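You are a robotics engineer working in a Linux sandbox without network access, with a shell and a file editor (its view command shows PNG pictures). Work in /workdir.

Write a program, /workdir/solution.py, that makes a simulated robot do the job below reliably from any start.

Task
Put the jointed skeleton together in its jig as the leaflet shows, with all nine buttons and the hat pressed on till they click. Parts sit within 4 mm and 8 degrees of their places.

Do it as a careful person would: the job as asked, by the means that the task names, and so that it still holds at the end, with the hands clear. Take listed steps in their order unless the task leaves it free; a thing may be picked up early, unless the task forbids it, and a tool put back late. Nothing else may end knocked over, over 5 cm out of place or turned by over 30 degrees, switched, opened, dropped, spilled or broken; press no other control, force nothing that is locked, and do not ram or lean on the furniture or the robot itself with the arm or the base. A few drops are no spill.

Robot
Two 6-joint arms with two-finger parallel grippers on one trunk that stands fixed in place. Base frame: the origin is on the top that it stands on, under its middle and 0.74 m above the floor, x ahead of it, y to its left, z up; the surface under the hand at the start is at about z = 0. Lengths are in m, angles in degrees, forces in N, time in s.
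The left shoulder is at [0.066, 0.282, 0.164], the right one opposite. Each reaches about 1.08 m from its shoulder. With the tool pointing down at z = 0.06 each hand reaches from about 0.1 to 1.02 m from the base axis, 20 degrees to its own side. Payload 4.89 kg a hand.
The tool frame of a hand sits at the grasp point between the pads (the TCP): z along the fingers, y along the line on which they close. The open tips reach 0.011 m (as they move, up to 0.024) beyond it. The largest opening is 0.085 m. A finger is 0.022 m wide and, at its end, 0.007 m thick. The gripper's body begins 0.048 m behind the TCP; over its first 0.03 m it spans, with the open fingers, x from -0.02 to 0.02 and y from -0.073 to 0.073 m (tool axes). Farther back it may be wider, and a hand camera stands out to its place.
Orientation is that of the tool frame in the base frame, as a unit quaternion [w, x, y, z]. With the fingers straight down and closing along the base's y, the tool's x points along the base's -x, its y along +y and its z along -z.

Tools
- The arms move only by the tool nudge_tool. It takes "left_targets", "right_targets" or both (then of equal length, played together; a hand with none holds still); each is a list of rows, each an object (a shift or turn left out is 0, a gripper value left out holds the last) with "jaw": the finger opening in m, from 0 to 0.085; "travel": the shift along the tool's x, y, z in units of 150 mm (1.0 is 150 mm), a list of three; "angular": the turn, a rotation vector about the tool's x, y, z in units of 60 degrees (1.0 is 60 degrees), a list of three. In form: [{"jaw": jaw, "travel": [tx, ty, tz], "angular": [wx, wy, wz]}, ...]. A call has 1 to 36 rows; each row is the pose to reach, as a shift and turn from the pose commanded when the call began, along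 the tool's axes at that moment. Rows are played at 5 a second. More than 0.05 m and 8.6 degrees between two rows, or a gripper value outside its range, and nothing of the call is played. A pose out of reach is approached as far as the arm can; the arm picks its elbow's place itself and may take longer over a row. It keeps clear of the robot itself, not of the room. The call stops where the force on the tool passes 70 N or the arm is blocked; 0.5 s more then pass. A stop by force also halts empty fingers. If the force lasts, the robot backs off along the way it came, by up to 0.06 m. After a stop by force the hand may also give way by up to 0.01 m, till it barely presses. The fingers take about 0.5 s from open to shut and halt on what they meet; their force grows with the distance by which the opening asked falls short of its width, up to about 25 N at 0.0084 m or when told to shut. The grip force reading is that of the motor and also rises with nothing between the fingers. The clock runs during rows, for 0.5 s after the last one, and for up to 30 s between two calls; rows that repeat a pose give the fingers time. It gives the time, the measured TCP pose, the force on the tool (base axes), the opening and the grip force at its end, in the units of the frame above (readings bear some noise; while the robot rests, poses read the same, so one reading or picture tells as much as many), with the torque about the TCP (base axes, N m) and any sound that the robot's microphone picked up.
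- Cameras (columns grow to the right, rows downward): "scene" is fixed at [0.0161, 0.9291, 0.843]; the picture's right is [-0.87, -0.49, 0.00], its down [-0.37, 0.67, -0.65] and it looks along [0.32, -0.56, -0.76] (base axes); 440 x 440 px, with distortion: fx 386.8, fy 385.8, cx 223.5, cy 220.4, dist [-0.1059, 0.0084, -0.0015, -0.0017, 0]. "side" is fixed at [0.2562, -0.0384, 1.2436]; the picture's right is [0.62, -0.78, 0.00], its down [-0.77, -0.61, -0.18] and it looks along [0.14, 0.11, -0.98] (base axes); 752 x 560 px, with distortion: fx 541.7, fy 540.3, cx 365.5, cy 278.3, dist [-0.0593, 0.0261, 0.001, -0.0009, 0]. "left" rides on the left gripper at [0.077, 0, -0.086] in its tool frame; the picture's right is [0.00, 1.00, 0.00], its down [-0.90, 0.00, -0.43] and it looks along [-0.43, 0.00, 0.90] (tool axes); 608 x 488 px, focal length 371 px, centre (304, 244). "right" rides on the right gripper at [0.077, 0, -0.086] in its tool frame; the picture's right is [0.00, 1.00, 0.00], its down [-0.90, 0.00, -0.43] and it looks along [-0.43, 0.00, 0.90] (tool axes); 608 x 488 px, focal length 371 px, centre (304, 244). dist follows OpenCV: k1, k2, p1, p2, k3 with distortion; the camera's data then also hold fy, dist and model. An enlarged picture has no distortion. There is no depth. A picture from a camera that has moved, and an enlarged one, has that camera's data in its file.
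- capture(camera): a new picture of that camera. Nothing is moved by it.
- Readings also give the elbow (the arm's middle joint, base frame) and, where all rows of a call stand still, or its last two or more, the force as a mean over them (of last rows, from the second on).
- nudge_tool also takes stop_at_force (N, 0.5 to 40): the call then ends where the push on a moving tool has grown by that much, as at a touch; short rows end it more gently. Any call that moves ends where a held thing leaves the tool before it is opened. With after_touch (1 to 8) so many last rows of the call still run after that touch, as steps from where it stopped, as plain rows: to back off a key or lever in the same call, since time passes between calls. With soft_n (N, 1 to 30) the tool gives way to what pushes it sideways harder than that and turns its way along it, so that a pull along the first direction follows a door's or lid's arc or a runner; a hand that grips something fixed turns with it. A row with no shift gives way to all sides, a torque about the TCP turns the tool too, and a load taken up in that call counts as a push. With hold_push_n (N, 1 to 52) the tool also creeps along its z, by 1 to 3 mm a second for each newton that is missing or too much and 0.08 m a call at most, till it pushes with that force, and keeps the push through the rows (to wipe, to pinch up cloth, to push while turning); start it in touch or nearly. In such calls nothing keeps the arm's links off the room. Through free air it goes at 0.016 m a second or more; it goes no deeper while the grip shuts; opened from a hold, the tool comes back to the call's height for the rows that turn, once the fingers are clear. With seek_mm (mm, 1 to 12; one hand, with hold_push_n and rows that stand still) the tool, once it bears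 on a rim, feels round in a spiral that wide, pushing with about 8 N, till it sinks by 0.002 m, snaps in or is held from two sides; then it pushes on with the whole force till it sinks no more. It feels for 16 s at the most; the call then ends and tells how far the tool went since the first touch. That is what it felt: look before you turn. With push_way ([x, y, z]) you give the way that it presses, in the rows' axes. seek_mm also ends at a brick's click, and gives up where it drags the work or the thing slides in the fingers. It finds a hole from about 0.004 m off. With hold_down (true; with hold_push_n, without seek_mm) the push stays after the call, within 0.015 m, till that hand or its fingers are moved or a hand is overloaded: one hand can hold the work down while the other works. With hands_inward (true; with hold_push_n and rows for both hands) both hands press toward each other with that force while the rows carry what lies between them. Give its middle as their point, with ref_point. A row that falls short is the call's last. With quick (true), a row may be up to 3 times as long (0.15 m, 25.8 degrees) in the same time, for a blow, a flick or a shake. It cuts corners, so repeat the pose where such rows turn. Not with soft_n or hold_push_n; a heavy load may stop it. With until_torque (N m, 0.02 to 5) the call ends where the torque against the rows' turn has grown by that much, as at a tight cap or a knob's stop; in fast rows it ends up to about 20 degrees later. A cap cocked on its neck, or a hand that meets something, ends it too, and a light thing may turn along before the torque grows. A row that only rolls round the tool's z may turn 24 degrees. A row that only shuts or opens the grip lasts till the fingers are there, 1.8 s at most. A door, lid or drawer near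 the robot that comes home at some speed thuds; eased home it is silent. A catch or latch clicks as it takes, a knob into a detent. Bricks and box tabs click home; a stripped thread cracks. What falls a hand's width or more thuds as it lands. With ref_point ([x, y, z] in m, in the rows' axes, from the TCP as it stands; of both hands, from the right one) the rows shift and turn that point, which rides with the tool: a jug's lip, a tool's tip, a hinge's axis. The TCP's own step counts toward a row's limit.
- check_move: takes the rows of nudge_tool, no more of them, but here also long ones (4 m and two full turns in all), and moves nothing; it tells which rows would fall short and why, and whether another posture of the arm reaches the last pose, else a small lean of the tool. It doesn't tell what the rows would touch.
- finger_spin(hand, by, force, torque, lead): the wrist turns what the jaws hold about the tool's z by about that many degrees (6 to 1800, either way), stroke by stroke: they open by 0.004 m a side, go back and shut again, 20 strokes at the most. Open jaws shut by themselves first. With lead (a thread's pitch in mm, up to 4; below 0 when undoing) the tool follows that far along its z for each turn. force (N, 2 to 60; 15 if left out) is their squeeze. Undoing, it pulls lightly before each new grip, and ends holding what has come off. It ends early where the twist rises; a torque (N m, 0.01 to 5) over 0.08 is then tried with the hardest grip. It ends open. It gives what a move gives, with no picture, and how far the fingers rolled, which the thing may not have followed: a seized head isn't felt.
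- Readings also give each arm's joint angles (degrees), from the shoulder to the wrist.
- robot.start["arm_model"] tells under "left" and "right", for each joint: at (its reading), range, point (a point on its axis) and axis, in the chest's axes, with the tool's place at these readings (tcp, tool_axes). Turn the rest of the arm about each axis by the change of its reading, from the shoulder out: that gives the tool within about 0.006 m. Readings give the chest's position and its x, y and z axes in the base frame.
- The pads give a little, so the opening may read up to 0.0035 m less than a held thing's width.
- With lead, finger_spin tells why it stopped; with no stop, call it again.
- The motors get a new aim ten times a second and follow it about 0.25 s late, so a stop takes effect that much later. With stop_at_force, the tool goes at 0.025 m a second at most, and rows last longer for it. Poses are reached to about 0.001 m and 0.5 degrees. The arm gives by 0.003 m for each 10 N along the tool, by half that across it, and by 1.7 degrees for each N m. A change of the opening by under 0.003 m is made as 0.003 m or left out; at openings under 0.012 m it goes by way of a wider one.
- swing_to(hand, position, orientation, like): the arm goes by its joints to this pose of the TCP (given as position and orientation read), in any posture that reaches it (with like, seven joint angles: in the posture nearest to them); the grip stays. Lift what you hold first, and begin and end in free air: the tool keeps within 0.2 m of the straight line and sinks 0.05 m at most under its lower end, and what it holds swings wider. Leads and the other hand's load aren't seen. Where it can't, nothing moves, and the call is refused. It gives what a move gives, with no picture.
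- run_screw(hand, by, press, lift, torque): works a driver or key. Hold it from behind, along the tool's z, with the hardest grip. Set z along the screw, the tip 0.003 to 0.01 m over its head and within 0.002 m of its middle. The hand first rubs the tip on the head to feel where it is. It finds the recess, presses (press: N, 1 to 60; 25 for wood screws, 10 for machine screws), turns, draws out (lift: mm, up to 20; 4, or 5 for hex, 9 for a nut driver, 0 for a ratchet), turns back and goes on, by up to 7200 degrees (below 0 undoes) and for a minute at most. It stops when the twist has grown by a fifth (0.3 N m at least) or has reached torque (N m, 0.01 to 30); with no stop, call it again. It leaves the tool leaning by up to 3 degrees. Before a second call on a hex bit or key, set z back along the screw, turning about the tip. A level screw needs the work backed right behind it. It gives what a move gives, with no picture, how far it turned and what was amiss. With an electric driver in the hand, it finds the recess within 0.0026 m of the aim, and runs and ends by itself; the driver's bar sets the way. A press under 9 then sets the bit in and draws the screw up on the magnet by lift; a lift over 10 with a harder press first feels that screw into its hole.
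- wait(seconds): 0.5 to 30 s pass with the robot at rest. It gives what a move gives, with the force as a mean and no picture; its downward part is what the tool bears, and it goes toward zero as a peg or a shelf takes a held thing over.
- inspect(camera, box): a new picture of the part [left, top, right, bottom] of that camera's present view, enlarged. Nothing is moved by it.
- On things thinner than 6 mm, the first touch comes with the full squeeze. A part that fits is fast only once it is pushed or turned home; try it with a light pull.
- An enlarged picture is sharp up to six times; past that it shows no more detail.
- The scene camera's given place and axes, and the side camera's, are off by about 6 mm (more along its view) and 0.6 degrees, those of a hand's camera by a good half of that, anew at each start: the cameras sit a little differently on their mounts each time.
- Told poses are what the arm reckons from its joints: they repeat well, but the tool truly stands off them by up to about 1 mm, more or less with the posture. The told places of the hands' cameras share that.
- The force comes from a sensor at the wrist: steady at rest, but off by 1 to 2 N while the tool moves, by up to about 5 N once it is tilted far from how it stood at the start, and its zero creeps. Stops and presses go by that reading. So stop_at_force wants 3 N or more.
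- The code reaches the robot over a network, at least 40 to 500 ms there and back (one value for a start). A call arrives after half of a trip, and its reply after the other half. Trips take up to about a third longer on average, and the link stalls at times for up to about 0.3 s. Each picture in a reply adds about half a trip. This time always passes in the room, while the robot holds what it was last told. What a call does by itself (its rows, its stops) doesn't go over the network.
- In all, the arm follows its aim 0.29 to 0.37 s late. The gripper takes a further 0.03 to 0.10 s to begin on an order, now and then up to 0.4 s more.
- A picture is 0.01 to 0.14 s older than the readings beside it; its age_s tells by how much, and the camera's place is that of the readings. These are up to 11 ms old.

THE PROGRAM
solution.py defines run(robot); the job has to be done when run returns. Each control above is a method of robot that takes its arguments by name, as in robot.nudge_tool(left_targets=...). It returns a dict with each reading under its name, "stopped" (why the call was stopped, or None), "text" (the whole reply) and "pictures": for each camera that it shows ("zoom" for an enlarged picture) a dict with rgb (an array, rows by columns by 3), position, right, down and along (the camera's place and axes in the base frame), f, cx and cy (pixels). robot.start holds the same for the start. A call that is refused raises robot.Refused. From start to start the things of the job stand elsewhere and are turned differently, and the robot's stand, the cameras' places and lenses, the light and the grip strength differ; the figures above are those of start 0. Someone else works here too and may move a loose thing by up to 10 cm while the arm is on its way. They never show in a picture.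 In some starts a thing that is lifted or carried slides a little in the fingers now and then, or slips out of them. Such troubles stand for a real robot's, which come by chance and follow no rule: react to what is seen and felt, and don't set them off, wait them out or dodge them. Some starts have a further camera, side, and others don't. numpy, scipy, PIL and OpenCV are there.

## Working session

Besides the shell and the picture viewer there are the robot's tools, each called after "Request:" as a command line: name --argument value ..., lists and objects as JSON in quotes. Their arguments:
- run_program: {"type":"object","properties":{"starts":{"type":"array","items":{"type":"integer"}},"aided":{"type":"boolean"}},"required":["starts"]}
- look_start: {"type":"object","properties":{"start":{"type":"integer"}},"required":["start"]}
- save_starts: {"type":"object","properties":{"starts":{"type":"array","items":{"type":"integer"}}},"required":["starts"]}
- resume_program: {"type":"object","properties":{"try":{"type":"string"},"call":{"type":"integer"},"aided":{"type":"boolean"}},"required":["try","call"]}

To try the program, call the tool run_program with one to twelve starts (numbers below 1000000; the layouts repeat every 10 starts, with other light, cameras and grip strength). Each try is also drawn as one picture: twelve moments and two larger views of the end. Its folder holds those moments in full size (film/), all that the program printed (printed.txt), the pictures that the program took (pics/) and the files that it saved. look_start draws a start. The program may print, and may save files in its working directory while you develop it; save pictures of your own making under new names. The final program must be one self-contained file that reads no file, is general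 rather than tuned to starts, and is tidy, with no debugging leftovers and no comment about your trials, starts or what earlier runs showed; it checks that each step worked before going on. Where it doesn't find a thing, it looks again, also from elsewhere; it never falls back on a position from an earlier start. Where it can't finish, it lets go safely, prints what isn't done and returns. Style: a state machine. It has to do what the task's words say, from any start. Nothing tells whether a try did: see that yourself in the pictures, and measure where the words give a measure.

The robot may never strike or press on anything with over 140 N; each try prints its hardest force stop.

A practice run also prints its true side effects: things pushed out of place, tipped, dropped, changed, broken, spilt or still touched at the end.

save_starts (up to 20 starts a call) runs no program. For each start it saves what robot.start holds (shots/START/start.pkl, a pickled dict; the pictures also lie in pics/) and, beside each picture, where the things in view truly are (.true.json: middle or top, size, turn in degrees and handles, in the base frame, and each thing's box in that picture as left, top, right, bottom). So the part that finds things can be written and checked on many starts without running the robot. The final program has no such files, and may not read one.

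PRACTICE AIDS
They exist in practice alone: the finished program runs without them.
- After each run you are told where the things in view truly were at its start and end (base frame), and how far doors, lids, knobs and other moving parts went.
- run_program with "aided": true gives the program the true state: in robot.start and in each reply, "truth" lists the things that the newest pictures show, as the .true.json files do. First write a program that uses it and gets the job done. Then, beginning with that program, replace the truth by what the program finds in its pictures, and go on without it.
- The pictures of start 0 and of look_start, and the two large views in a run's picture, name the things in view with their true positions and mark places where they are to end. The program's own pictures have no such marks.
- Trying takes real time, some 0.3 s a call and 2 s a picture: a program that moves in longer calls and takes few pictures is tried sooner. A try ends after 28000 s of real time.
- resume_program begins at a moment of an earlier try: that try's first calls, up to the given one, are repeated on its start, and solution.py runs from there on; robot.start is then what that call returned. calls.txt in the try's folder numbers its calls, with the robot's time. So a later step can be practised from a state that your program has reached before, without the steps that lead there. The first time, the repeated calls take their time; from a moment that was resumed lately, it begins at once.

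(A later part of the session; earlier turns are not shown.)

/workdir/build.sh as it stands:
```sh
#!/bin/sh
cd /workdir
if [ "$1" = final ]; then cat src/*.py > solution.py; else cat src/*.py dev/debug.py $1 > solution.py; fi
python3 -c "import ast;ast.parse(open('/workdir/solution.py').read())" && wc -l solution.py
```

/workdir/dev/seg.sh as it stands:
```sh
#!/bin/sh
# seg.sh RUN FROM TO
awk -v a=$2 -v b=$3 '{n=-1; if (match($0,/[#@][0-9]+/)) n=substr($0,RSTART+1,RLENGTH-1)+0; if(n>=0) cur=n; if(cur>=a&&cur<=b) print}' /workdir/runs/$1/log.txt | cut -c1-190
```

```bash
cd /workdir; sh dev/seg.sh 031_start69 309 520 | grep -v "approach" | cut -c1-170
```

```text
    pic#315 remeasure/assembly: d=[-0.3   1.69 -0.01] rot=[0.07 0.05 0.51] match=0.91 share=0.87
  #315 measure -> choose
[621.2s @315 331s] left shin: left at (293.5,-56.1,18.1 y4.7 t5.5) offers=0 lean=0 w=14 idle=60.0 cost=8.7 ASKEW
    #324 l n=7 [6] -> p=[295.8 -86.8  37.3] F=[-0.1, -0.2, 0.8] w=0.0208  
       short -0.1 side [0.12 0.53]
    #330 l n=12 [3] -> p=[539.8 -53.4  24.8] F=[0.9, -0.1, 0.6] w=0.0137  STOP
       short 10.4 side [-0.46 -0.08]
  #332 set_aside -> choose
[645.4s @332 346s] left shin: left at (537.6,-25.6,0.0 y4.5 t0.0) offers=3 lean=0 w=14 idle=60.0 cost=5.9
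    #341 l n=5 [6] -> p=[540.2 -53.8  25.4] F=[-0.4, 0.3, 1.0] w=0.0208  
       short 0.1 side [-0.38  0.34]
    pic#346 fit_or_askew/left shin: d=[ 0.32  0.82 -0.18] rot=[-0.07 -0.2  -0.07] match=0.99 share=0.29
    pic#346 fit_or_askew/left shin: d=[ 0.49  0.79 -0.4 ] rot=[-0.23 -0.09 -0.03] match=0.97 share=0.29
    pic#346 sight/assembly: d=[ 1.6   0.4  -0.05] rot=[ 0.   -0.03  0.44] match=0.94 share=0.19
    #351 l n=7 [7] -> p=[295.1 -88.   34.1] F=[-0.5, 0.5, 6.1] w=0.0137  
       short 2.1 side [0.29 0.21]
    pic#355 check/assembly: d=[ 1.5   0.34 -0.23] rot=[-0.   -0.05  0.47] match=0.92 share=0.20
    pic#355 check/left shin: d=[-0.15 -0.47 -1.17] rot=[-0.24  0.84  0.17] match=1.00 share=0.82
    pic#355 check/left shin: d=[-0.58 -0.46  0.01] rot=[-0.    0.    0.16] match=1.00 share=0.82
[685.1s @355 370s] left thigh: right at (320.0,-270.0,0.0 y-106.3 t0.0) offers=3 lean=0 w=14 idle=60.0 cost=1.4
    #367 r n=5 [6] -> p=[ 318.5 -270.2   25.4] F=[-0.9, 0.2, 0.4] w=0.0208  
       short 0.1 side [-0.1   0.79]
    pic#372 fit_or_askew/thigh: d=[-0.02 -0.26 -0.06] rot=[ 0.06  0.29 -0.04] match=0.89 share=0.42
    pic#372 fit_or_askew/thigh: d=[ 0.19 -0.27 -0.45] rot=[1.59 0.46 0.06] match=0.89 share=0.42
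    pic#372 sight/assembly: d=[-0.74  0.66  0.22] rot=[-0.08  0.08  0.21] match=0.96 share=0.30
    #375 r n=10 [7] -> p=[304.4 -21.8  41.8] F=[-1.2, -1.2, 6.9] w=0.0137  
       short 1.8 side [0.04 0.07]
    pic#379 check/assembly: d=[-0.64  0.53  0.11] rot=[-0.08  0.04  0.16] match=0.96 share=0.42
    pic#379 check/thigh: d=[-0.17  0.53 -0.37] rot=[ 0.4   0.14 -0.16] match=0.95 share=1.00
    pic#379 check/thigh: d=[-0.31  0.53 -0.01] rot=[-0.   -0.   -0.16] match=0.95 share=1.00
[722.1s @379 394s] right thigh: left at (559.3,328.4,0.0 y86.9 t0.0) offers=3 lean=0 w=14 idle=60.0 cost=4.9
    #391 l n=5 [6] -> p=[561.  327.4  25.2] F=[0.4, -0.1, 0.8] w=0.0208  
       short -0.1 side [-0.21  0.58]
    pic#396 fit_or_askew/thigh: d=[1.66 0.88 0.9 ] rot=[ 0.02  0.76 -0.  ] match=0.97 share=0.43
    pic#396 fit_or_askew/thigh: d=[1.15 0.89 1.88] rot=[ 0.36  0.24 -0.01] match=0.94 share=0.43
    pic#396 sight/assembly: d=[1.39 0.73 0.08] rot=[-0.1   0.01  0.51] match=0.97 share=0.40
    #401 l n=10 [7] -> p=[384.6 -22.6  57.7] F=[0.7, 0.3, -0.5] w=0.0137  STOP
       short 16.8 side [0.49 0.12]
!! #401 right thigh: the part doesn't go down on its seat
  #403 recover -> carry
    pic#406 fit_or_askew/thigh: d=[-1.15 -0.46  0.09] rot=[-0.02  0.21 -0.08] match=0.87 share=0.42
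    pic#406 fit_or_askew/thigh: d=[-0.97 -0.47  1.14] rot=[ 0.07  2.3  -0.04] match=0.99 share=0.43
!! #406 right thigh: the part doesn't lie right in the fingers
  #408 recover -> set_aside
    #412 l n=12 [3] -> p=[ 559.7 -177.8   29. ] F=[0.1, 0.1, 1.3] w=0.0137  STOP
       short 11.0 side [0.18 0.92]
  #414 set_aside -> choose
    pic#418 remeasure/assembly: d=[-0.34  1.27  0.07] rot=[ 0.04 -0.04  0.54] match=0.95 share=0.84
  #418 measure -> choose
[777.9s @418 429s] right thigh: left at (560.0,-180.0,0.0 y-117.7 t0.0) offers=3 lean=0 w=14 idle=60.0 cost=7.7
    #427 l n=5 [6] -> p=[ 560.5 -177.1   24.9] F=[-0.2, -0.2, 0.7] w=0.0212  
       short -0.4 side [ 0.82 -0.15]
    pic#432 fit_or_askew/thigh: d=[1.21 0.82 1.07] rot=[0.01 0.98 0.04] match=0.94 share=0.44
    pic#432 fit_or_askew/thigh: d=[0.58 0.84 2.24] rot=[0.19 0.36 0.05] match=0.97 share=0.44
    pic#432 sight/assembly: d=[1.12 0.78 0.1 ] rot=[-0.05 -0.06  0.51] match=0.97 share=0.39
    #437 l n=10 [7] -> p=[385.  -23.1  44.1] F=[-0.4, 0.3, 0.8] w=0.0137  STOP
       short 3.4 side [-0.18 -0.12]
    pic#440 check/assembly: d=[0.98 0.83 0.09] rot=[ 0.06 -0.02  0.57] match=0.90 share=0.46
    pic#440 check/thigh: d=[-0.01  0.2  -1.07] rot=[-0.17  0.63  0.16] match=0.94 share=1.00
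    pic#440 check/thigh: d=[-0.34  0.21 -0.01] rot=[ 0.   -0.    0.17] match=0.94 share=1.00
    pic#443 remeasure/assembly: d=[-0.26  0.67  0.26] rot=[-0.06 -0.03  0.56] match=0.97 share=0.81
  #443 measure -> choose
[812.2s @443 453s] skull: left at (359.2,-210.2,0.1 y-88.9 t0.0) offers=3 lean=0 w=22 idle=60.0 cost=1.0
    #452 l n=5 [6] -> p=[ 359.1 -210.6   25. ] F=[0.2, 0.1, 0.4] w=0.0292  
       short -0.3 side [-0.  -0.2]
    pic#457 fit_or_askew/skull: d=[-0.06 -0.53  0.01] rot=[0.07 0.08 0.16] match=0.42 share=0.28
    pic#457 fit_or_askew/skull: d=[ 0.67 -0.76  1.64] rot=[0.69 5.11 0.65] match=0.91 share=0.28
!! #457 skull: the part doesn't lie right in the fingers
  #459 recover -> set_aside
    #460 check: 13 rows: left hand would fall short: row 13 (row 13: the arm would meet the robot's body; short by 0.009 m and 0.0 degrees; no clear posture reaches the l
    #465 l n=12 [3] -> p=[323.4 330.8  24.4] F=[0.3, 0.0, 0.2] w=0.0221  STOP
       short 7.5 side [-0.38  0.44]
  #467 set_aside -> choose
    pic#471 remeasure/assembly: d=[-0.44  0.71  0.41] rot=[-0.05 -0.08  0.57] match=0.97 share=0.81
  #471 measure -> choose
[854.9s @471 479s] skull: left at (323.0,330.4,0.0 y90.6 t0.0) offers=3 lean=0 w=22 idle=60.0 cost=0.3
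    #477 l n=5 [6] -> p=[323.6 331.8  25.2] F=[0.4, 0.0, 0.7] w=0.0292  
       short -0.1 side [ 0.2  -0.45]
    pic#482 fit_or_askew/skull: d=[ 1.75 -0.24 -0.14] rot=[-0.03 -0.15 -1.22] match=0.90 share=0.85
    pic#482 fit_or_askew/skull: d=[ 1.91 -0.25 -0.4 ] rot=[-0.07 -1.76 -1.22] match=0.92 share=0.84
    pic#482 sight/assembly: d=[0.67 0.51 0.28] rot=[ 0.03 -0.01  0.48] match=0.98 share=0.16
    #487 l n=10 [7] -> p=[345.8 142.5  53.9] F=[0.0, 0.4, -0.8] w=0.0221  STOP
       short 14.3 side [ 0.19 -0.12]
!! #487 skull: the part doesn't go down on its seat
  #489 recover -> carry
    pic#492 fit_or_askew/skull: d=[-0.31 -0.25 -0.05] rot=[-0.01 -0.27 -0.06] match=0.90 share=0.84
    pic#492 fit_or_askew/skull: d=[-0.22 -0.26 -0.17] rot=[-0.03 -1.24 -0.06] match=0.92 share=0.83
    pic#492 sight/assembly: d=[ 0.14  0.26 -0.01] rot=[-0.02 -0.    0.4 ] match=0.94 share=0.16
    #496 l n=10 [7] -> p=[345.9 142.1  42. ] F=[-1.5, 0.9, 6.2] w=0.0221  
       short 3.1 side [-0.45 -0.2 ]
    pic#500 check/assembly: d=[0.01 0.39 0.  ] rot=[-0.03 -0.05  0.47] match=0.98 share=0.26
    pic#500 check/skull: d=[ 0.18  0.08 -0.87] rot=[ 0.   -0.15 -0.07] match=0.93 share=1.00
    pic#500 check/skull: d=[ 0.06  0.09 -0.08] rot=[ 0.   -0.   -0.09] match=0.94 share=1.00
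    pic#503 remeasure/assembly: d=[-0.48  0.54  0.64] rot=[-0.12 -0.11  0.53] match=0.97 share=0.81
  #503 measure -> choose
[901.1s @503 520s] neck button: left at (425.3,340.7,-0.0 y-0.0 t0.0) offers=3 lean=0 w=16 idle=60.0 cost=0.4
    #512 l n=6 [6] -> p=[427.3 340.1  26.9] F=[0.0, 0.4, -0.2] w=0.0235  
       short 0.1 side [-0.31  0.13]
    pic#517 sight/button: d=[-0.06  0.72  0.02] rot=[-0.  0.  0.] match=1.00 share=0.44
    pic#517 sight/assembly: d=[-0.67  0.02  0.31] rot=[-0.12  0.11  0.49] match=0.97 share=0.32
```

```bash
cd /workdir; ./build.sh; cp -r src /tmp/src_v5
```

```text
1561 solution.py
```

Request:
run_program --starts '[70,71,72,73,74,75,76,77,78,79]'

```text
start 70: the program ran to its end; ended at 1040 s after 734 calls; force stops 0; side effects: none; picture: runs/032_start70/film.png
truly, at the start (base frame, m): rib cage middle [0.269, 0.396, 0.011], turned -6.0 degrees; forearm bone middle [0.138, 0.618, 0.011], turned 120.0 degrees; shin bone middle [0.584, 0.629, 0.011], turned -100.0 degrees; forearm bone middle [0.328, -0.19, 0.011], turned 125.0 degrees; shin bone middle [0.445, -0.187, 0.011], turned -165.0 degrees; skull middle [0.105, -0.23, 0.007], turned -104.0 degrees; upper arm bone middle [0.34, 0.672, 0.004], turned 147.0 degrees; thigh bone middle [0.605, 0.53, 0.004], turned 122.0 degrees; upper arm bone middle [0.666, -0.343, 0.004], turned 1.0 degrees; thigh bone middle [0.639, -0.139, 0.004], turned -11.0 degrees; orange button middle [0.39, 0.371, 0.006], turned 164.0 degrees; orange button middle [0.427, 0.415, 0.006], turned 71.0 degrees; orange button middle [0.592, 0.46, 0.006], turned 11.0 degrees; orange button middle [0.449, 0.513, 0.006], turned -9.0 degrees; orange button middle [0.472, -0.414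, 0.006], turned -11.0 degrees; orange button middle [0.272, -0.347, 0.006], turned -72.0 degrees
truly, at the end (base frame, m): rib cage middle [0.346, 0.128, 0.02], turned 0.0 degrees; forearm bone middle [0.448, 0.092, 0.02], turned 13.0 degrees; forearm bone middle [0.245, 0.092, 0.02], turned -9.0 degrees; shin bone middle [0.403, -0.046, 0.02], turned -6.0 degrees; skull middle [0.345, 0.226, 0.024], turned 1.0 degrees; upper arm bone middle [0.275, 0.15, 0.021], turned 132.0 degrees; thigh bone middle [0.385, 0.028, 0.021], turned -163.0 degrees; upper arm bone middle [0.416, 0.149, 0.021], turned 47.0 degrees; thigh bone middle [0.305, 0.028, 0.021], turned -17.0 degrees; orange button middle [0.346, 0.194, 0.031], turned 138.0 degrees; orange button middle [0.3, 0.172, 0.031], turned 39.0 degrees; orange button middle [0.251, 0.127, 0.031], turned -50.0 degrees; orange button middle [0.392, 0.172, 0.031], turned -69.0 degrees; orange button middle [0.373, 0.067, 0.031], turned 49.0 degrees; orange button middle [0.294, -0.011, 0.031], turned -47.0 degrees; orange button middle [0.44, 0.127, 0.031], turned 70.0 degrees
left forearm: stopped in row 19 (right hand): the held thing left the tool; the commanded pose is now the measured one
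right shin: stopped in row 4 (left hand): the held thing left the tool; the commanded pose is now the measured one
right thigh: stopped in row 13 (left hand): the held thing left the tool; the commanded pose is now the measured one
left shoulder button: the part doesn't lie right in the fingers
The skeleton is put together.

start 71: the program ran to its end; ended at 1316 s after 1116 calls; force stops 0; side effects: none; picture: runs/032_start71/film.png
truly, at the start (base frame, m): rib cage middle [0.194, 0.204, 0.011], turned 55.0 degrees; forearm bone middle [0.199, 0.431, 0.011], turned 46.0 degrees; shin bone middle [0.277, 0.343, 0.011], turned -81.0 degrees; forearm bone middle [0.307, -0.435, 0.011], turned 142.0 degrees; shin bone middle [0.62, -0.597, 0.011], turned -66.0 degrees; skull middle [0.498, -0.711, 0.007], turned -130.0 degrees; upper arm bone middle [0.403, 0.339, 0.004], turned 65.0 degrees; thigh bone middle [0.378, 0.214, 0.004], turned -137.0 degrees; upper arm bone middle [0.298, -0.716, 0.004], turned -65.0 degrees; thigh bone middle [0.57, -0.492, 0.004], turned -37.0 degrees; orange button middle [0.665, 0.193, 0.006], turned -120.0 degrees; orange button middle [0.459, 0.154, 0.006], turned 43.0 degrees; orange button middle [0.297, 0.422, 0.006], turned -138.0 degrees; orange button middle [0.451, 0.193, 0.006], turned -168.0 degrees; orange button middle [0.427, -0.465, 0.006], turned -142.0 degrees; orange button middle [0.146, -0.485, 0.006], turned 142.0 degrees
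truly, at the end (base frame, m): rib cage middle [0.294, -0.122, 0.02], turned 0.0 degrees; forearm bone middle [0.398, -0.157, 0.02], turned 14.0 degrees; shin bone middle [0.235, -0.296, 0.02], turned 6.0 degrees; forearm bone middle [0.195, -0.158, 0.02], turned -8.0 degrees; shin bone middle [0.353, -0.296, 0.02], turned -5.0 degrees; skull middle [0.295, -0.024, 0.024], turned -2.0 degrees; upper arm bone middle [0.365, -0.1, 0.021], turned 48.0 degrees; thigh bone middle [0.334, -0.222, 0.021], turned -163.0 degrees; upper arm bone middle [0.224, -0.101, 0.021], turned 132.0 degrees; thigh bone middle [0.254, -0.222, 0.021], turned -17.0 degrees; orange button middle [0.322, -0.184, 0.031], turned 180.0 degrees; orange button middle [0.2, -0.122, 0.031], turned 43.0 degrees; orange button middle [0.266, -0.183, 0.031], turned -171.0 degrees; orange button middle [0.389, -0.122, 0.031], turned 163.0 degrees; orange button middle [0.294, -0.057, 0.031], turned -82.0 degrees; orange button middle [0.346, -0.261, 0.031], turned -163.0 degrees
left shin: there is no clear way to the jig
skull: stopped in row 6 (right hand): the held thing left the tool; the commanded pose is now the measured one
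skull: the part is no longer where it was
skull: the part doesn't go down on its seat
skull: the part doesn't go down on its seat
skull: the part doesn't go down on its seat
right knee button: stopped in row 5 (right hand): the held thing left the tool; the commanded pose is now the measured one
The skeleton is put together.

start 72: the program ran to its end; ended at 815 s after 552 calls; force stops 0; side effects: none; picture: runs/032_start72/film.png
truly, at the start (base frame, m): rib cage middle [0.238, 0.418, 0.011], turned 112.0 degrees; forearm bone middle [0.565, 0.362, 0.011], turned 147.0 degrees; shin bone middle [0.486, 0.533, 0.011], turned -122.0 degrees; forearm bone middle [0.599, -0.44, 0.011], turned -6.0 degrees; shin bone middle [0.248, -0.247, 0.011], turned 83.0 degrees; skull middle [0.168, -0.099, 0.007], turned 138.0 degrees; upper arm bone middle [0.233, 0.629, 0.004], turned -158.0 degrees; thigh bone middle [0.45, 0.403, 0.004], turned 143.0 degrees; upper arm bone middle [0.502, -0.045, 0.004], turned 173.0 degrees; thigh bone middle [0.59, -0.349, 0.004], turned 99.0 degrees; orange button middle [0.6, 0.452, 0.006], turned 163.0 degrees; orange button middle [0.355, 0.601, 0.006], turned -14.0 degrees; orange button middle [0.353, 0.538, 0.006], turned -155.0 degrees; orange button middle [0.367, 0.398, 0.006], turned 118.0 degrees; orange button middle [0.475, -0.293, 0.006], turned -151.0 degrees; orange button middle [0.238, -0.299, 0.006], turned 10.0 degrees
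truly, at the end (base frame, m): rib cage middle [0.345, 0.129, 0.02], turned 0.0 degrees; forearm bone middle [0.449, 0.092, 0.02], turned 15.0 degrees; shin bone middle [0.287, -0.046, 0.02], turned 6.0 degrees; forearm bone middle [0.246, 0.092, 0.02], turned -8.0 degrees; shin bone middle [0.404, -0.046, 0.02], turned -7.0 degrees; skull middle [0.346, 0.227, 0.024], turned 0.0 degrees; upper arm bone middle [0.275, 0.15, 0.021], turned 133.0 degrees; thigh bone middle [0.305, 0.028, 0.021], turned 163.0 degrees; upper arm bone middle [0.416, 0.149, 0.021], turned -134.0 degrees; thigh bone middle [0.386, 0.028, 0.021], turned -163.0 degrees; orange button middle [0.293, -0.012, 0.031], turned 104.0 degrees; orange button middle [0.373, 0.067, 0.031], turned -102.0 degrees; orange button middle [0.317, 0.067, 0.031], turned 114.0 degrees; orange button middle [0.44, 0.126, 0.031], turned 87.0 degrees; orange button middle [0.299, 0.172, 0.031], turned -96.0 degrees; orange button middle [0.398, -0.011, 0.031], turned 41.0 degrees
left shoulder button: the fingers didn't close on the part
The skeleton is put together.

start 73: the program ran to its end; ended at 1068 s after 747 calls; force stops 0; side effects: none; picture: runs/032_start73/film.png
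truly, at the start (base frame, m): rib cage middle [0.073, 0.272, 0.011], turned 73.0 degrees; forearm bone middle [0.392, 0.367, 0.011], turned 143.0 degrees; shin bone middle [0.216, 0.465, 0.011], turned -63.0 degrees; forearm bone middle [0.29, -0.264, 0.011], turned 1.0 degrees; shin bone middle [0.444, -0.493, 0.011], turned -138.0 degrees; skull middle [0.177, -0.249, 0.007], turned 158.0 degrees; upper arm bone middle [0.422, 0.566, 0.004], turned -81.0 degrees; thigh bone middle [0.615, 0.481, 0.004], turned 24.0 degrees; upper arm bone middle [0.464, -0.225, 0.004], turned -24.0 degrees; thigh bone middle [0.441, -0.384, 0.004], turned 108.0 degrees; orange button middle [0.487, 0.311, 0.006], turned -154.0 degrees; orange button middle [0.474, 0.201, 0.006], turned -60.0 degrees; orange button middle [0.248, 0.385, 0.006], turned 131.0 degrees; orange button middle [0.439, 0.083, 0.006], turned 99.0 degrees; orange button middle [0.304, -0.188, 0.006], turned 149.0 degrees; orange button middle [0.183, -0.363, 0.006], turned -176.0 degrees
truly, at the end (base frame, m): rib cage middle [0.295, 0.079, 0.02], turned 0.0 degrees; forearm bone middle [0.194, 0.043, 0.02], turned -8.0 degrees; shin bone middle [0.237, -0.095, 0.02], turned 6.0 degrees; forearm bone middle [0.399, 0.042, 0.02], turned 15.0 degrees; shin bone middle [0.353, -0.095, 0.02], turned -6.0 degrees; skull middle [0.295, 0.177, 0.024], turned 0.0 degrees; upper arm bone middle [0.365, 0.099, 0.021], turned -133.0 degrees; thigh bone middle [0.255, -0.022, 0.021], turned -16.0 degrees; upper arm bone middle [0.224, 0.1, 0.021], turned -48.0 degrees; thigh bone middle [0.335, -0.022, 0.021], turned -163.0 degrees; orange button middle [0.295, 0.144, 0.031], turned 172.0 degrees; orange button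 middle [0.249, 0.122, 0.031], turned -90.0 degrees; orange button middle [0.39, 0.077, 0.031], turned 102.0 degrees; orange button middle [0.323, 0.017, 0.031], turned 75.0 degrees; orange button middle [0.341, 0.122, 0.031], turned -178.0 degrees; orange button middle [0.267, 0.017, 0.031], turned -143.0 degrees
rib cage: the fingers didn't close on the part
right shin: stopped in row 5 (right hand): the held thing left the tool; the commanded pose is now the measured one
left hip button: the fingers met something on the way down
hat: the part doesn't go down on its seat
The skeleton is put together.

start 74: the program ran to its end; ended at 699 s after 595 calls; force stops 0; side effects: none; picture: runs/032_start74/film.png
truly, at the start (base frame, m): rib cage middle [0.27, 0.407, 0.011], turned -108.0 degrees; forearm bone middle [0.389, 0.622, 0.011], turned 117.0 degrees; shin bone middle [0.242, 0.562, 0.011], turned -169.0 degrees; forearm bone middle [0.584, -0.156, 0.011], turned -64.0 degrees; shin bone middle [0.459, -0.314, 0.011], turned 162.0 degrees; skull middle [0.223, -0.248, 0.007], turned -120.0 degrees; upper arm bone middle [0.583, 0.437, 0.004], turned 152.0 degrees; thigh bone middle [0.453, 0.407, 0.004], turned -31.0 degrees; upper arm bone middle [0.158, -0.069, 0.004], turned -98.0 degrees; thigh bone middle [0.359, -0.181, 0.004], turned -66.0 degrees; orange button middle [0.514, 0.508, 0.006], turned -107.0 degrees; orange button middle [0.498, 0.171, 0.006], turned -143.0 degrees; orange button middle [0.421, 0.558, 0.006], turned 73.0 degrees; orange button middle [0.523, 0.351, 0.006], turned -175.0 degrees; orange button middle [0.519, -0.024, 0.006], turned 49.0 degrees; orange button middle [0.446, -0.163, 0.006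], turned 49.0 degrees
truly, at the end (base frame, m): rib cage middle [0.345, 0.128, 0.02], turned 0.0 degrees; forearm bone middle [0.245, 0.092, 0.02], turned -8.0 degrees; shin bone middle [0.29, 0.541, 0.011], turned -172.0 degrees; forearm bone middle [0.448, 0.094, 0.02], turned 14.0 degrees; shin bone middle [0.459, -0.314, 0.011], turned 162.0 degrees; skull middle [0.223, -0.248, 0.007], turned -120.0 degrees; upper arm bone middle [0.583, 0.437, 0.004], turned 152.0 degrees; thigh bone middle [0.453, 0.407, 0.004], turned -31.0 degrees; upper arm bone middle [0.158, -0.069, 0.004], turned -98.0 degrees; thigh bone middle [0.359, -0.181, 0.004], turned -66.0 degrees; orange button middle [0.514, 0.508, 0.006], turned -107.0 degrees; orange button middle [0.498, 0.171, 0.006], turned -143.0 degrees; orange button middle [0.421, 0.558, 0.006], turned 73.0 degrees; orange button middle [0.523, 0.351, 0.006], turned -175.0 degrees; orange button middle [0.519, -0.024, 0.006], turned 49.0 degrees; orange button middle [0.446, -0.163, 0.006], turned 49.0 degrees
Not done: left shin, right shin, left upper arm, right upper arm, left thigh, right thigh, skull, neck button, left shoulder button, right shoulder button, left elbow button, right elbow button, left hip button, right hip button, left knee button, right knee button, hat.

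start 75: the program ran to its end; ended at 1002 s after 609 calls; force stops 0; side effects: none; picture: runs/032_start75/film.png
truly, at the start (base frame, m): rib cage middle [0.243, 0.457, 0.011], turned 150.0 degrees; forearm bone middle [0.622, 0.404, 0.011], turned 45.0 degrees; shin bone middle [0.639, 0.582, 0.011], turned -173.0 degrees; forearm bone middle [0.093, -0.269, 0.011], turned -49.0 degrees; shin bone middle [0.299, -0.36, 0.011], turned -75.0 degrees; skull middle [0.295, -0.238, 0.007], turned -37.0 degrees; upper arm bone middle [0.179, 0.643, 0.004], turned 148.0 degrees; thigh bone middle [0.481, 0.535, 0.004], turned 152.0 degrees; upper arm bone middle [0.282, -0.444, 0.004], turned -55.0 degrees; thigh bone middle [0.464, -0.217, 0.004], turned 172.0 degrees; orange button middle [0.397, 0.485, 0.006], turned -23.0 degrees; orange button middle [0.357, 0.524, 0.006], turned -82.0 degrees; orange button middle [0.449, 0.68, 0.006], turned 119.0 degrees; orange button middle [0.498, 0.363, 0.006], turned -57.0 degrees; orange button middle [0.532, -0.26, 0.006], turned -35.0 degrees; orange button middle [0.431, -0.342, 0.006], turned -168.0 degrees
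truly, at the end (base frame, m): rib cage middle [0.345, 0.129, 0.02], turned 0.0 degrees; forearm bone middle [0.244, 0.091, 0.02], turned -9.0 degrees; shin bone middle [0.286, -0.046, 0.02], turned 6.0 degrees; forearm bone middle [0.449, 0.092, 0.02], turned 14.0 degrees; shin bone middle [0.403, -0.047, 0.02], turned -6.0 degrees; skull middle [0.345, 0.227, 0.024], turned -1.0 degrees; upper arm bone middle [0.274, 0.149, 0.021], turned -47.0 degrees; thigh bone middle [0.385, 0.027, 0.021], turned 17.0 degrees; upper arm bone middle [0.415, 0.149, 0.021], turned 47.0 degrees; thigh bone middle [0.304, 0.028, 0.021], turned 163.0 degrees; orange button middle [0.317, 0.067, 0.031], turned -83.0 degrees; orange button middle [0.44, 0.127, 0.031], turned -142.0 degrees; orange button middle [0.292, -0.011, 0.031], turned 29.0 degrees; orange button middle [0.373, 0.067, 0.031], turned -87.0 degrees; orange button middle [0.25, 0.126, 0.031], turned 25.0 degrees; orange button middle [0.345, 0.194, 0.031], turned -108.0 degrees
The skeleton is put together.

start 76: the program ran to its end; ended at 1089 s after 656 calls; force stops 0; side effects: none; picture: runs/032_start76/film.png
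truly, at the start (base frame, m): rib cage middle [0.216, 0.405, 0.011], turned 99.0 degrees; forearm bone middle [0.248, 0.626, 0.011], turned 161.0 degrees; shin bone middle [0.482, 0.48, 0.011], turned -81.0 degrees; forearm bone middle [0.292, -0.192, 0.011], turned -11.0 degrees; shin bone middle [0.504, -0.402, 0.011], turned 23.0 degrees; skull middle [0.568, -0.193, 0.007], turned -63.0 degrees; upper arm bone middle [0.489, 0.572, 0.004], turned 10.0 degrees; thigh bone middle [0.449, 0.382, 0.004], turned 27.0 degrees; upper arm bone middle [0.546, -0.273, 0.004], turned 77.0 degrees; thigh bone middle [0.404, -0.211, 0.004], turned 174.0 degrees; orange button middle [0.381, 0.382, 0.006], turned 44.0 degrees; orange button middle [0.541, 0.414, 0.006], turned -92.0 degrees; orange button middle [0.666, 0.496, 0.006], turned -164.0 degrees; orange button middle [0.613, 0.457, 0.006], turned 98.0 degrees; orange button middle [0.502, -0.323, 0.006], turned -140.0 degrees; orange button middle [0.365, -0.483, 0.006], turned 162.0 degrees
truly, at the end (base frame, m): rib cage middle [0.346, 0.128, 0.02], turned 0.0 degrees; forearm bone middle [0.448, 0.092, 0.02], turned 14.0 degrees; shin bone middle [0.286, -0.047, 0.02], turned 6.0 degrees; forearm bone middle [0.245, 0.092, 0.02], turned -6.0 degrees; shin bone middle [0.404, -0.046, 0.02], turned -7.0 degrees; skull middle [0.346, 0.227, 0.024], turned -1.0 degrees; upper arm bone middle [0.416, 0.149, 0.021], turned -133.0 degrees; thigh bone middle [0.305, 0.027, 0.021], turned -18.0 degrees; upper arm bone middle [0.274, 0.15, 0.021], turned 131.0 degrees; thigh bone middle [0.386, 0.028, 0.021], turned 17.0 degrees; orange button middle [0.345, 0.194, 0.031], turned 14.0 degrees; orange button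 middle [0.299, 0.171, 0.031], turned -123.0 degrees; orange button middle [0.44, 0.127, 0.031], turned 166.0 degrees; orange button middle [0.249, 0.128, 0.031], turned 27.0 degrees; orange button middle [0.374, 0.067, 0.031], turned -110.0 degrees; orange button middle [0.293, -0.012, 0.031], turned -107.0 degrees
rib cage: the part doesn't lie right in the fingers
right shin: the part is no longer where it was
right thigh: the part doesn't go down on its seat
right thigh: the part doesn't go down on its seat
right thigh: the part doesn't go down on its seat
right thigh: the part doesn't go down on its seat
skull: stopped in row 5 (left hand): the held thing left the tool; the commanded pose is now the measured one
The skeleton is put together.

start 77: the program ran to its end; ended at 811 s after 568 calls; force stops 0; side effects: none; picture: runs/032_start77/film.png
truly, at the start (base frame, m): rib cage middle [0.311, 0.555, 0.011], turned 42.0 degrees; forearm bone middle [0.433, 0.395, 0.011], turned -74.0 degrees; shin bone middle [0.62, 0.57, 0.011], turned -82.0 degrees; forearm bone middle [0.313, -0.232, 0.011], turned 1.0 degrees; shin bone middle [0.648, -0.24, 0.011], turned -162.0 degrees; skull middle [0.154, -0.053, 0.007], turned 100.0 degrees; upper arm bone middle [0.449, 0.502, 0.004], turned 160.0 degrees; thigh bone middle [0.527, 0.551, 0.004], turned -15.0 degrees; upper arm bone middle [0.335, -0.408, 0.004], turned 0.0 degrees; thigh bone middle [0.507, -0.318, 0.004], turned 142.0 degrees; orange button middle [0.51, 0.233, 0.006], turned -150.0 degrees; orange button middle [0.198, 0.389, 0.006], turned 3.0 degrees; orange button middle [0.683, 0.367, 0.006], turned 80.0 degrees; orange button middle [0.59, 0.484, 0.006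], turned -131.0 degrees; orange button middle [0.521, -0.433, 0.006], turned 58.0 degrees; orange button middle [0.412, -0.292, 0.006], turned -170.0 degrees
truly, at the end (base frame, m): rib cage middle [0.345, 0.129, 0.02], turned 0.0 degrees; forearm bone middle [0.244, 0.092, 0.02], turned -9.0 degrees; shin bone middle [0.286, -0.046, 0.02], turned 5.0 degrees; forearm bone middle [0.449, 0.093, 0.02], turned 15.0 degrees; shin bone middle [0.404, -0.045, 0.02], turned -5.0 degrees; skull middle [0.345, 0.227, 0.024], turned 1.0 degrees; upper arm bone middle [0.415, 0.15, 0.021], turned 48.0 degrees; thigh bone middle [0.305, 0.028, 0.021], turned -17.0 degrees; upper arm bone middle [0.274, 0.15, 0.021], turned 133.0 degrees; thigh bone middle [0.385, 0.028, 0.021], turned -163.0 degrees; orange button middle [0.345, 0.194, 0.031], turned -156.0 degrees; orange button middle [0.293, -0.012, 0.031], turned -31.0 degrees; orange button middle [0.397, -0.01, 0.031], turned 20.0 degrees; orange button middle [0.299, 0.172, 0.031], turned -161.0 degrees; orange button middle [0.373, 0.067, 0.031], turned 118.0 degrees; orange button middle [0.317, 0.067, 0.031], turned -141.0 degrees
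The skeleton is put together.

start 78: the program ran to its end; ended at 937 s after 626 calls; force stops 0; side effects: none; picture: runs/032_start78/film.png
truly, at the start (base frame, m): rib cage middle [0.362, 0.426, 0.011], turned -91.0 degrees; forearm bone middle [0.489, 0.635, 0.011], turned 93.0 degrees; shin bone middle [0.218, 0.523, 0.011], turned -50.0 degrees; forearm bone middle [0.118, -0.099, 0.011], turned -65.0 degrees; shin bone middle [0.276, -0.395, 0.011], turned 57.0 degrees; skull middle [0.447, -0.163, 0.007], turned -29.0 degrees; upper arm bone middle [0.645, 0.468, 0.004], turned 47.0 degrees; thigh bone middle [0.486, 0.342, 0.004], turned 13.0 degrees; upper arm bone middle [0.503, -0.297, 0.004], turned -67.0 degrees; thigh bone middle [0.612, -0.431, 0.004], turned -129.0 degrees; orange button middle [0.506, 0.196, 0.006], turned -67.0 degrees; orange button middle [0.163, 0.383, 0.006], turned 88.0 degrees; orange button middle [0.309, 0.554, 0.006], turned 3.0 degrees; orange button middle [0.517, 0.423, 0.006], turned 39.0 degrees; orange button middle [0.645, -0.318, 0.006], turned -82.0 degrees; orange button middle [0.516, 0.0, 0.006], turned -122.0 degrees
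truly, at the end (base frame, m): rib cage middle [0.345, 0.129, 0.02], turned 1.0 degrees; forearm bone middle [0.449, 0.093, 0.02], turned 14.0 degrees; shin bone middle [0.286, -0.046, 0.02], turned 7.0 degrees; forearm bone middle [0.245, 0.091, 0.02], turned -8.0 degrees; shin bone middle [0.403, -0.045, 0.02], turned -6.0 degrees; skull middle [0.344, 0.227, 0.024], turned 0.0 degrees; upper arm bone middle [0.274, 0.149, 0.021], turned -47.0 degrees; thigh bone middle [0.305, 0.028, 0.021], turned -18.0 degrees; upper arm bone middle [0.415, 0.15, 0.021], turned 48.0 degrees; thigh bone middle [0.385, 0.028, 0.021], turned 16.0 degrees; orange button middle [0.317, 0.067, 0.031], turned -67.0 degrees; orange button middle [0.396, -0.011, 0.031], turned 28.0 degrees; orange button middle [0.373, 0.067, 0.031], turned -88.0 degrees; orange button middle [0.293, -0.011, 0.031], turned -21.0 degrees; orange button middle [0.25, 0.127, 0.031], turned -22.0 degrees; orange button middle [0.44, 0.127, 0.031], turned -122.0 degrees
left forearm: the fingers met something on the way down
right forearm: the part is no longer where it was
The skeleton is put together.

start 79: the program ran to its end; ended at 499 s after 222 calls; force stops 0; side effects: none; picture: runs/032_start79/film.png
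truly, at the start (base frame, m): rib cage middle [0.272, 0.412, 0.011], turned -13.0 degrees; forearm bone middle [0.513, 0.17, 0.011], turned 17.0 degrees; shin bone middle [0.67, 0.352, 0.011], turned -157.0 degrees; forearm bone middle [0.599, -0.349, 0.011], turned -35.0 degrees; shin bone middle [0.654, -0.463, 0.011], turned -72.0 degrees; skull middle [0.392, -0.211, 0.007], turned -89.0 degrees; upper arm bone middle [0.581, 0.41, 0.004], turned 35.0 degrees; thigh bone middle [0.561, 0.327, 0.004], turned 87.0 degrees; upper arm bone middle [0.291, -0.284, 0.004], turned 162.0 degrees; thigh bone middle [0.39, -0.367, 0.004], turned 97.0 degrees; orange button middle [0.49, 0.423, 0.006], turned -22.0 degrees; orange button middle [0.427, 0.34, 0.006], turned -67.0 degrees; orange button middle [0.612, 0.487, 0.006], turned 78.0 degrees; orange button middle [0.467, 0.481, 0.006], turned -135.0 degrees; orange button middle [0.174, -0.242, 0.006], turned 5.0 degrees; orange button middle [0.454, -0.297, 0.006], turned 4.0 degrees
truly, at the end (base frame, m): rib cage middle [0.345, 0.079, 0.02], turned 0.0 degrees; forearm bone middle [0.245, 0.041, 0.02], turned -8.0 degrees; shin bone middle [0.67, 0.352, 0.011], turned -157.0 degrees; forearm bone middle [0.332, 0.005, 0.028], turned -13.0 degrees; shin bone middle [0.654, -0.463, 0.011], turned -72.0 degrees; skull middle [0.392, -0.211, 0.007], turned -89.0 degrees; upper arm bone middle [0.581, 0.41, 0.004], turned 35.0 degrees; thigh bone middle [0.561, 0.327, 0.004], turned 87.0 degrees; upper arm bone middle [0.291, -0.284, 0.004], turned 162.0 degrees; thigh bone middle [0.39, -0.367, 0.004], turned 97.0 degrees; orange button middle [0.49, 0.423, 0.006], turned -22.0 degrees; orange button middle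 [0.427, 0.34, 0.006], turned -67.0 degrees; orange button middle [0.612, 0.487, 0.006], turned 78.0 degrees; orange button middle [0.467, 0.481, 0.006], turned -135.0 degrees; orange button middle [0.174, -0.242, 0.006], turned 5.0 degrees; orange button middle [0.454, -0.297, 0.006], turned 4.0 degrees
left forearm: stopped in row 15 (right hand): the held thing left the tool; the commanded pose is now the measured one
right forearm: no part for it is found within reach
Not done: right forearm, left shin, right shin, left upper arm, right upper arm, left thigh, right thigh, skull, neck button, left shoulder button, right shoulder button, left elbow button, right elbow button, left hip button, right hip button, left knee button, right knee button, hat.
```

```bash
cd /workdir; grep -v "short" runs/032_start74/log.txt | sed -n '/left shin/,$p' | head -40 | cut -c1-200; echo ======; grep -v "short" runs/032_start79/log.txt | sed -n '/left forearm/,$p' | head -40 | cut -c1-200
```

```text
[270.9s @135 451s] left shin: left at (239.8,526.9,0.0 y-168.9 t0.0) offers=0 lean=15 w=14 idle=60.0 cost=10.5
    pic#139 approach/left shin: d=[-0.81 -0.27  0.2 ] rot=[0.   0.01 0.02] match=0.97 share=1.00
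    pic#139 approach/left shin: d=[-0.55 -0.28 -0.51] rot=[ 0.21  0.42 -0.08] match=0.97 share=1.00
    #145 l n=5 [6] -> p=[233.6 555.2  27.4] F=[-0.4, -1.5, 0.2] w=0.0207  
    #151 l n=12 [3] -> p=[280.4 534.1  27.2] F=[-0.8, -1.1, 0.5] w=0.0136  STOP
  #153 set_aside -> choose
[296.0s @153 470s] left shin: left at (286.4,504.9,0.0 y-169.0 t0.0) offers=0 lean=15 w=14 idle=60.0 cost=9.9
    pic#161 approach/left shin: d=[-0.16 -0.55 -0.21] rot=[-0.02  0.    0.06] match=1.00 share=0.79
    pic#161 approach/left shin: d=[ 0.03 -0.55 -0.89] rot=[-0.28  0.85 -0.01] match=1.00 share=0.79
    #167 l n=5 [6] -> p=[280.6 534.6  27.1] F=[-0.4, -1.5, 0.4] w=0.0204  
    #173 l n=12 [3] -> p=[280.2 534.5  27. ] F=[-0.1, -1.5, 0.5] w=0.0136  STOP
  #175 set_aside -> choose
[315.3s @175 484s] left shin: left at (286.2,504.9,0.0 y-169.2 t0.0) offers=0 lean=15 w=14 idle=60.0 cost=9.9
    pic#182 approach/left shin: d=[-0.24 -0.46 -0.22] rot=[-0.01  0.    0.05] match=0.99 share=0.79
    pic#182 approach/left shin: d=[-0.06 -0.47 -0.92] rot=[-0.09  0.87  0.02] match=1.00 share=0.79
    #185 l n=5 [6] -> p=[280.7 534.9  27.4] F=[-0.2, -1.0, -0.2] w=0.0204  
    #191 l n=12 [3] -> p=[280.2 534.5  27.2] F=[-0.5, -1.4, 0.5] w=0.0136  STOP
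  #193 set_aside -> choose
[331.4s @193 496s] left shin: left at (286.2,504.9,0.0 y-169.2 t0.0) offers=0 lean=15 w=14 idle=60.0 cost=9.9
    pic#200 approach/left shin: d=[-0.39 -0.7  -0.13] rot=[-0.01  0.    0.04] match=1.00 share=0.79
    pic#200 approach/left shin: d=[-0.21 -0.71 -0.87] rot=[-0.15  1.01 -0.01] match=1.00 share=0.79
    #206 l n=5 [6] -> p=[281.  535.5  27.1] F=[-0.1, -1.0, 0.6] w=0.0204  
    #212 l n=12 [3] -> p=[280.1 535.5  27.3] F=[-0.2, -0.9, 0.3] w=0.0136  STOP
  #214 set_aside -> choose
[350.6s @214 511s] left shin: left at (286.3,504.9,0.0 y-169.2 t0.0) offers=0 lean=15 w=14 idle=60.0 cost=9.9
    pic#221 approach/left shin: d=[-0.7  -0.66 -0.26] rot=[-0.03  0.    0.1 ] match=0.99 share=0.80
    pic#221 approach/left shin: d=[-0.54 -0.67 -0.94] rot=[0.09 0.86 0.11] match=0.99 share=0.80
    #227 l n=5 [6] -> p=[281.1 535.1  27.7] F=[-0.5, -1.1, 0.7] w=0.0204  
    #233 l n=12 [3] -> p=[280.6 535.1  27.5] F=[-0.2, -1.1, 0.9] w=0.0136  STOP
  #235 set_aside -> choose
[370.0s @235 524s] left shin: left at (286.0,505.0,0.0 y-169.7 t0.0) offers=0 lean=15 w=14 idle=60.0 cost=9.9
    pic#242 approach/left shin: d=[-0.49 -1.02 -0.18] rot=[-0.06  0.    0.24] match=1.00 share=0.79
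    pic#242 approach/left shin: d=[-0.3  -1.02 -0.97] rot=[0.07 1.02 0.26] match=1.00 share=0.79
    #247 l n=5 [6] -> p=[281.3 535.3  27.2] F=[-0.2, -1.1, 0.6] w=0.0204  
    #253 l n=12 [3] -> p=[280.2 534.6  26.7] F=[-0.4, -0.9, 1.2] w=0.0136  STOP
  #255 set_aside -> choose
[388.3s @255 537s] left shin: left at (285.9,505.0,0.0 y-169.7 t0.0) offers=0 lean=15 w=14 idle=60.0 cost=9.9
    pic#262 approach/left shin: d=[ 0.14 -0.28  0.04] rot=[-0.05  0.    0.18] match=1.00 share=0.80
    pic#262 approach/left shin: d=[ 0.29 -0.29 -0.63] rot=[-0.47  1.    0.06] match=1.00 share=0.80
    #268 l n=5 [6] -> p=[281.  534.9  26.7] F=[-0.6, -1.3, 0.3] w=0.0204  
======
[218.8s @94 415s] left forearm: right at (620.9,-320.2,-0.0 y-35.2 t0.0) offers=3 lean=0 w=14 idle=60.0 cost=0.8
    pic#99 approach/forearm: d=[-0.61  1.47 -0.28] rot=[-0.    0.   -0.09] match=0.94 share=0.94
    pic#99 approach/forearm: d=[-0.26  1.46 -1.35] rot=[-0.42  0.63 -0.09] match=0.94 share=0.94
    #102 r n=5 [6] -> p=[ 606.  -338.7   25.7] F=[-0.3, 0.2, 0.4] w=0.0199  
    #106 r n=16 [] -> p=[257.8  50.9  73.7] F=[-0.1, 0.2, -0.4] w=0.0  stopped in row 15 (right hand): the held thing left the tool; the commanded pose is now the measured one
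!! #106 left forearm: stopped in row 15 (right hand): the held thing left the tool; the commanded pose is now the measured one
  #109 recover -> look_nearby
  #116 look_nearby -> choose
[257.0s @116 451s] left forearm: right at (503.7,203.8,0.1 y16.6 t0.0) offers=3 lean=0 w=14 idle=60.0 cost=1.3
    pic#119 approach/forearm: d=[ 1.73 -1.09 -0.38] rot=[ 0.   -0.   -0.18] match=0.94 share=0.83
    pic#119 approach/forearm: d=[ 2.38 -1.06 -1.7 ] rot=[-0.06  0.68 -0.16] match=0.94 share=0.83
    #122 r n=5 [6] -> p=[508.8 181.8  25. ] F=[0.1, -0.1, 0.4] w=0.0199  
    pic#127 fit_or_askew/forearm: d=[ 0.3   0.15 -0.27] rot=[-0.04 -0.19  0.14] match=0.99 share=0.29
    pic#127 fit_or_askew/forearm: d=[ 0.58  0.15 -0.68] rot=[-0.41 -0.    0.15] match=1.00 share=0.29
    pic#127 sight/assembly: d=[-0.31 -0.23 -0.13] rot=[0.02 0.04 0.02] match=0.88 share=0.39
    #132 r n=7 [7] -> p=[246.4  53.2  34.5] F=[-1.2, -0.1, 6.1] w=0.0137  
    pic#136 check/assembly: d=[-0.39 -0.11  0.  ] rot=[0.02 0.04 0.  ] match=0.91 share=0.42
    pic#136 check/forearm: d=[ 0.2   0.14 -1.99] rot=[0.04 0.65 0.28] match=0.95 share=0.80
    pic#136 check/forearm: d=[-0.76  0.11 -0.07] rot=[-0.   -0.01  0.26] match=0.95 share=0.81
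!! #220 right forearm: no part for it is found within reach
  #220 search -> finish
!! #222 Not done: right forearm, left shin, right shin, left upper arm, right upper arm, left thigh, right thigh, skull, neck button, left shoulder button, right shoulder button, left elbow button, ri
END clock 498.7 calls 222 pics 57 685s
```

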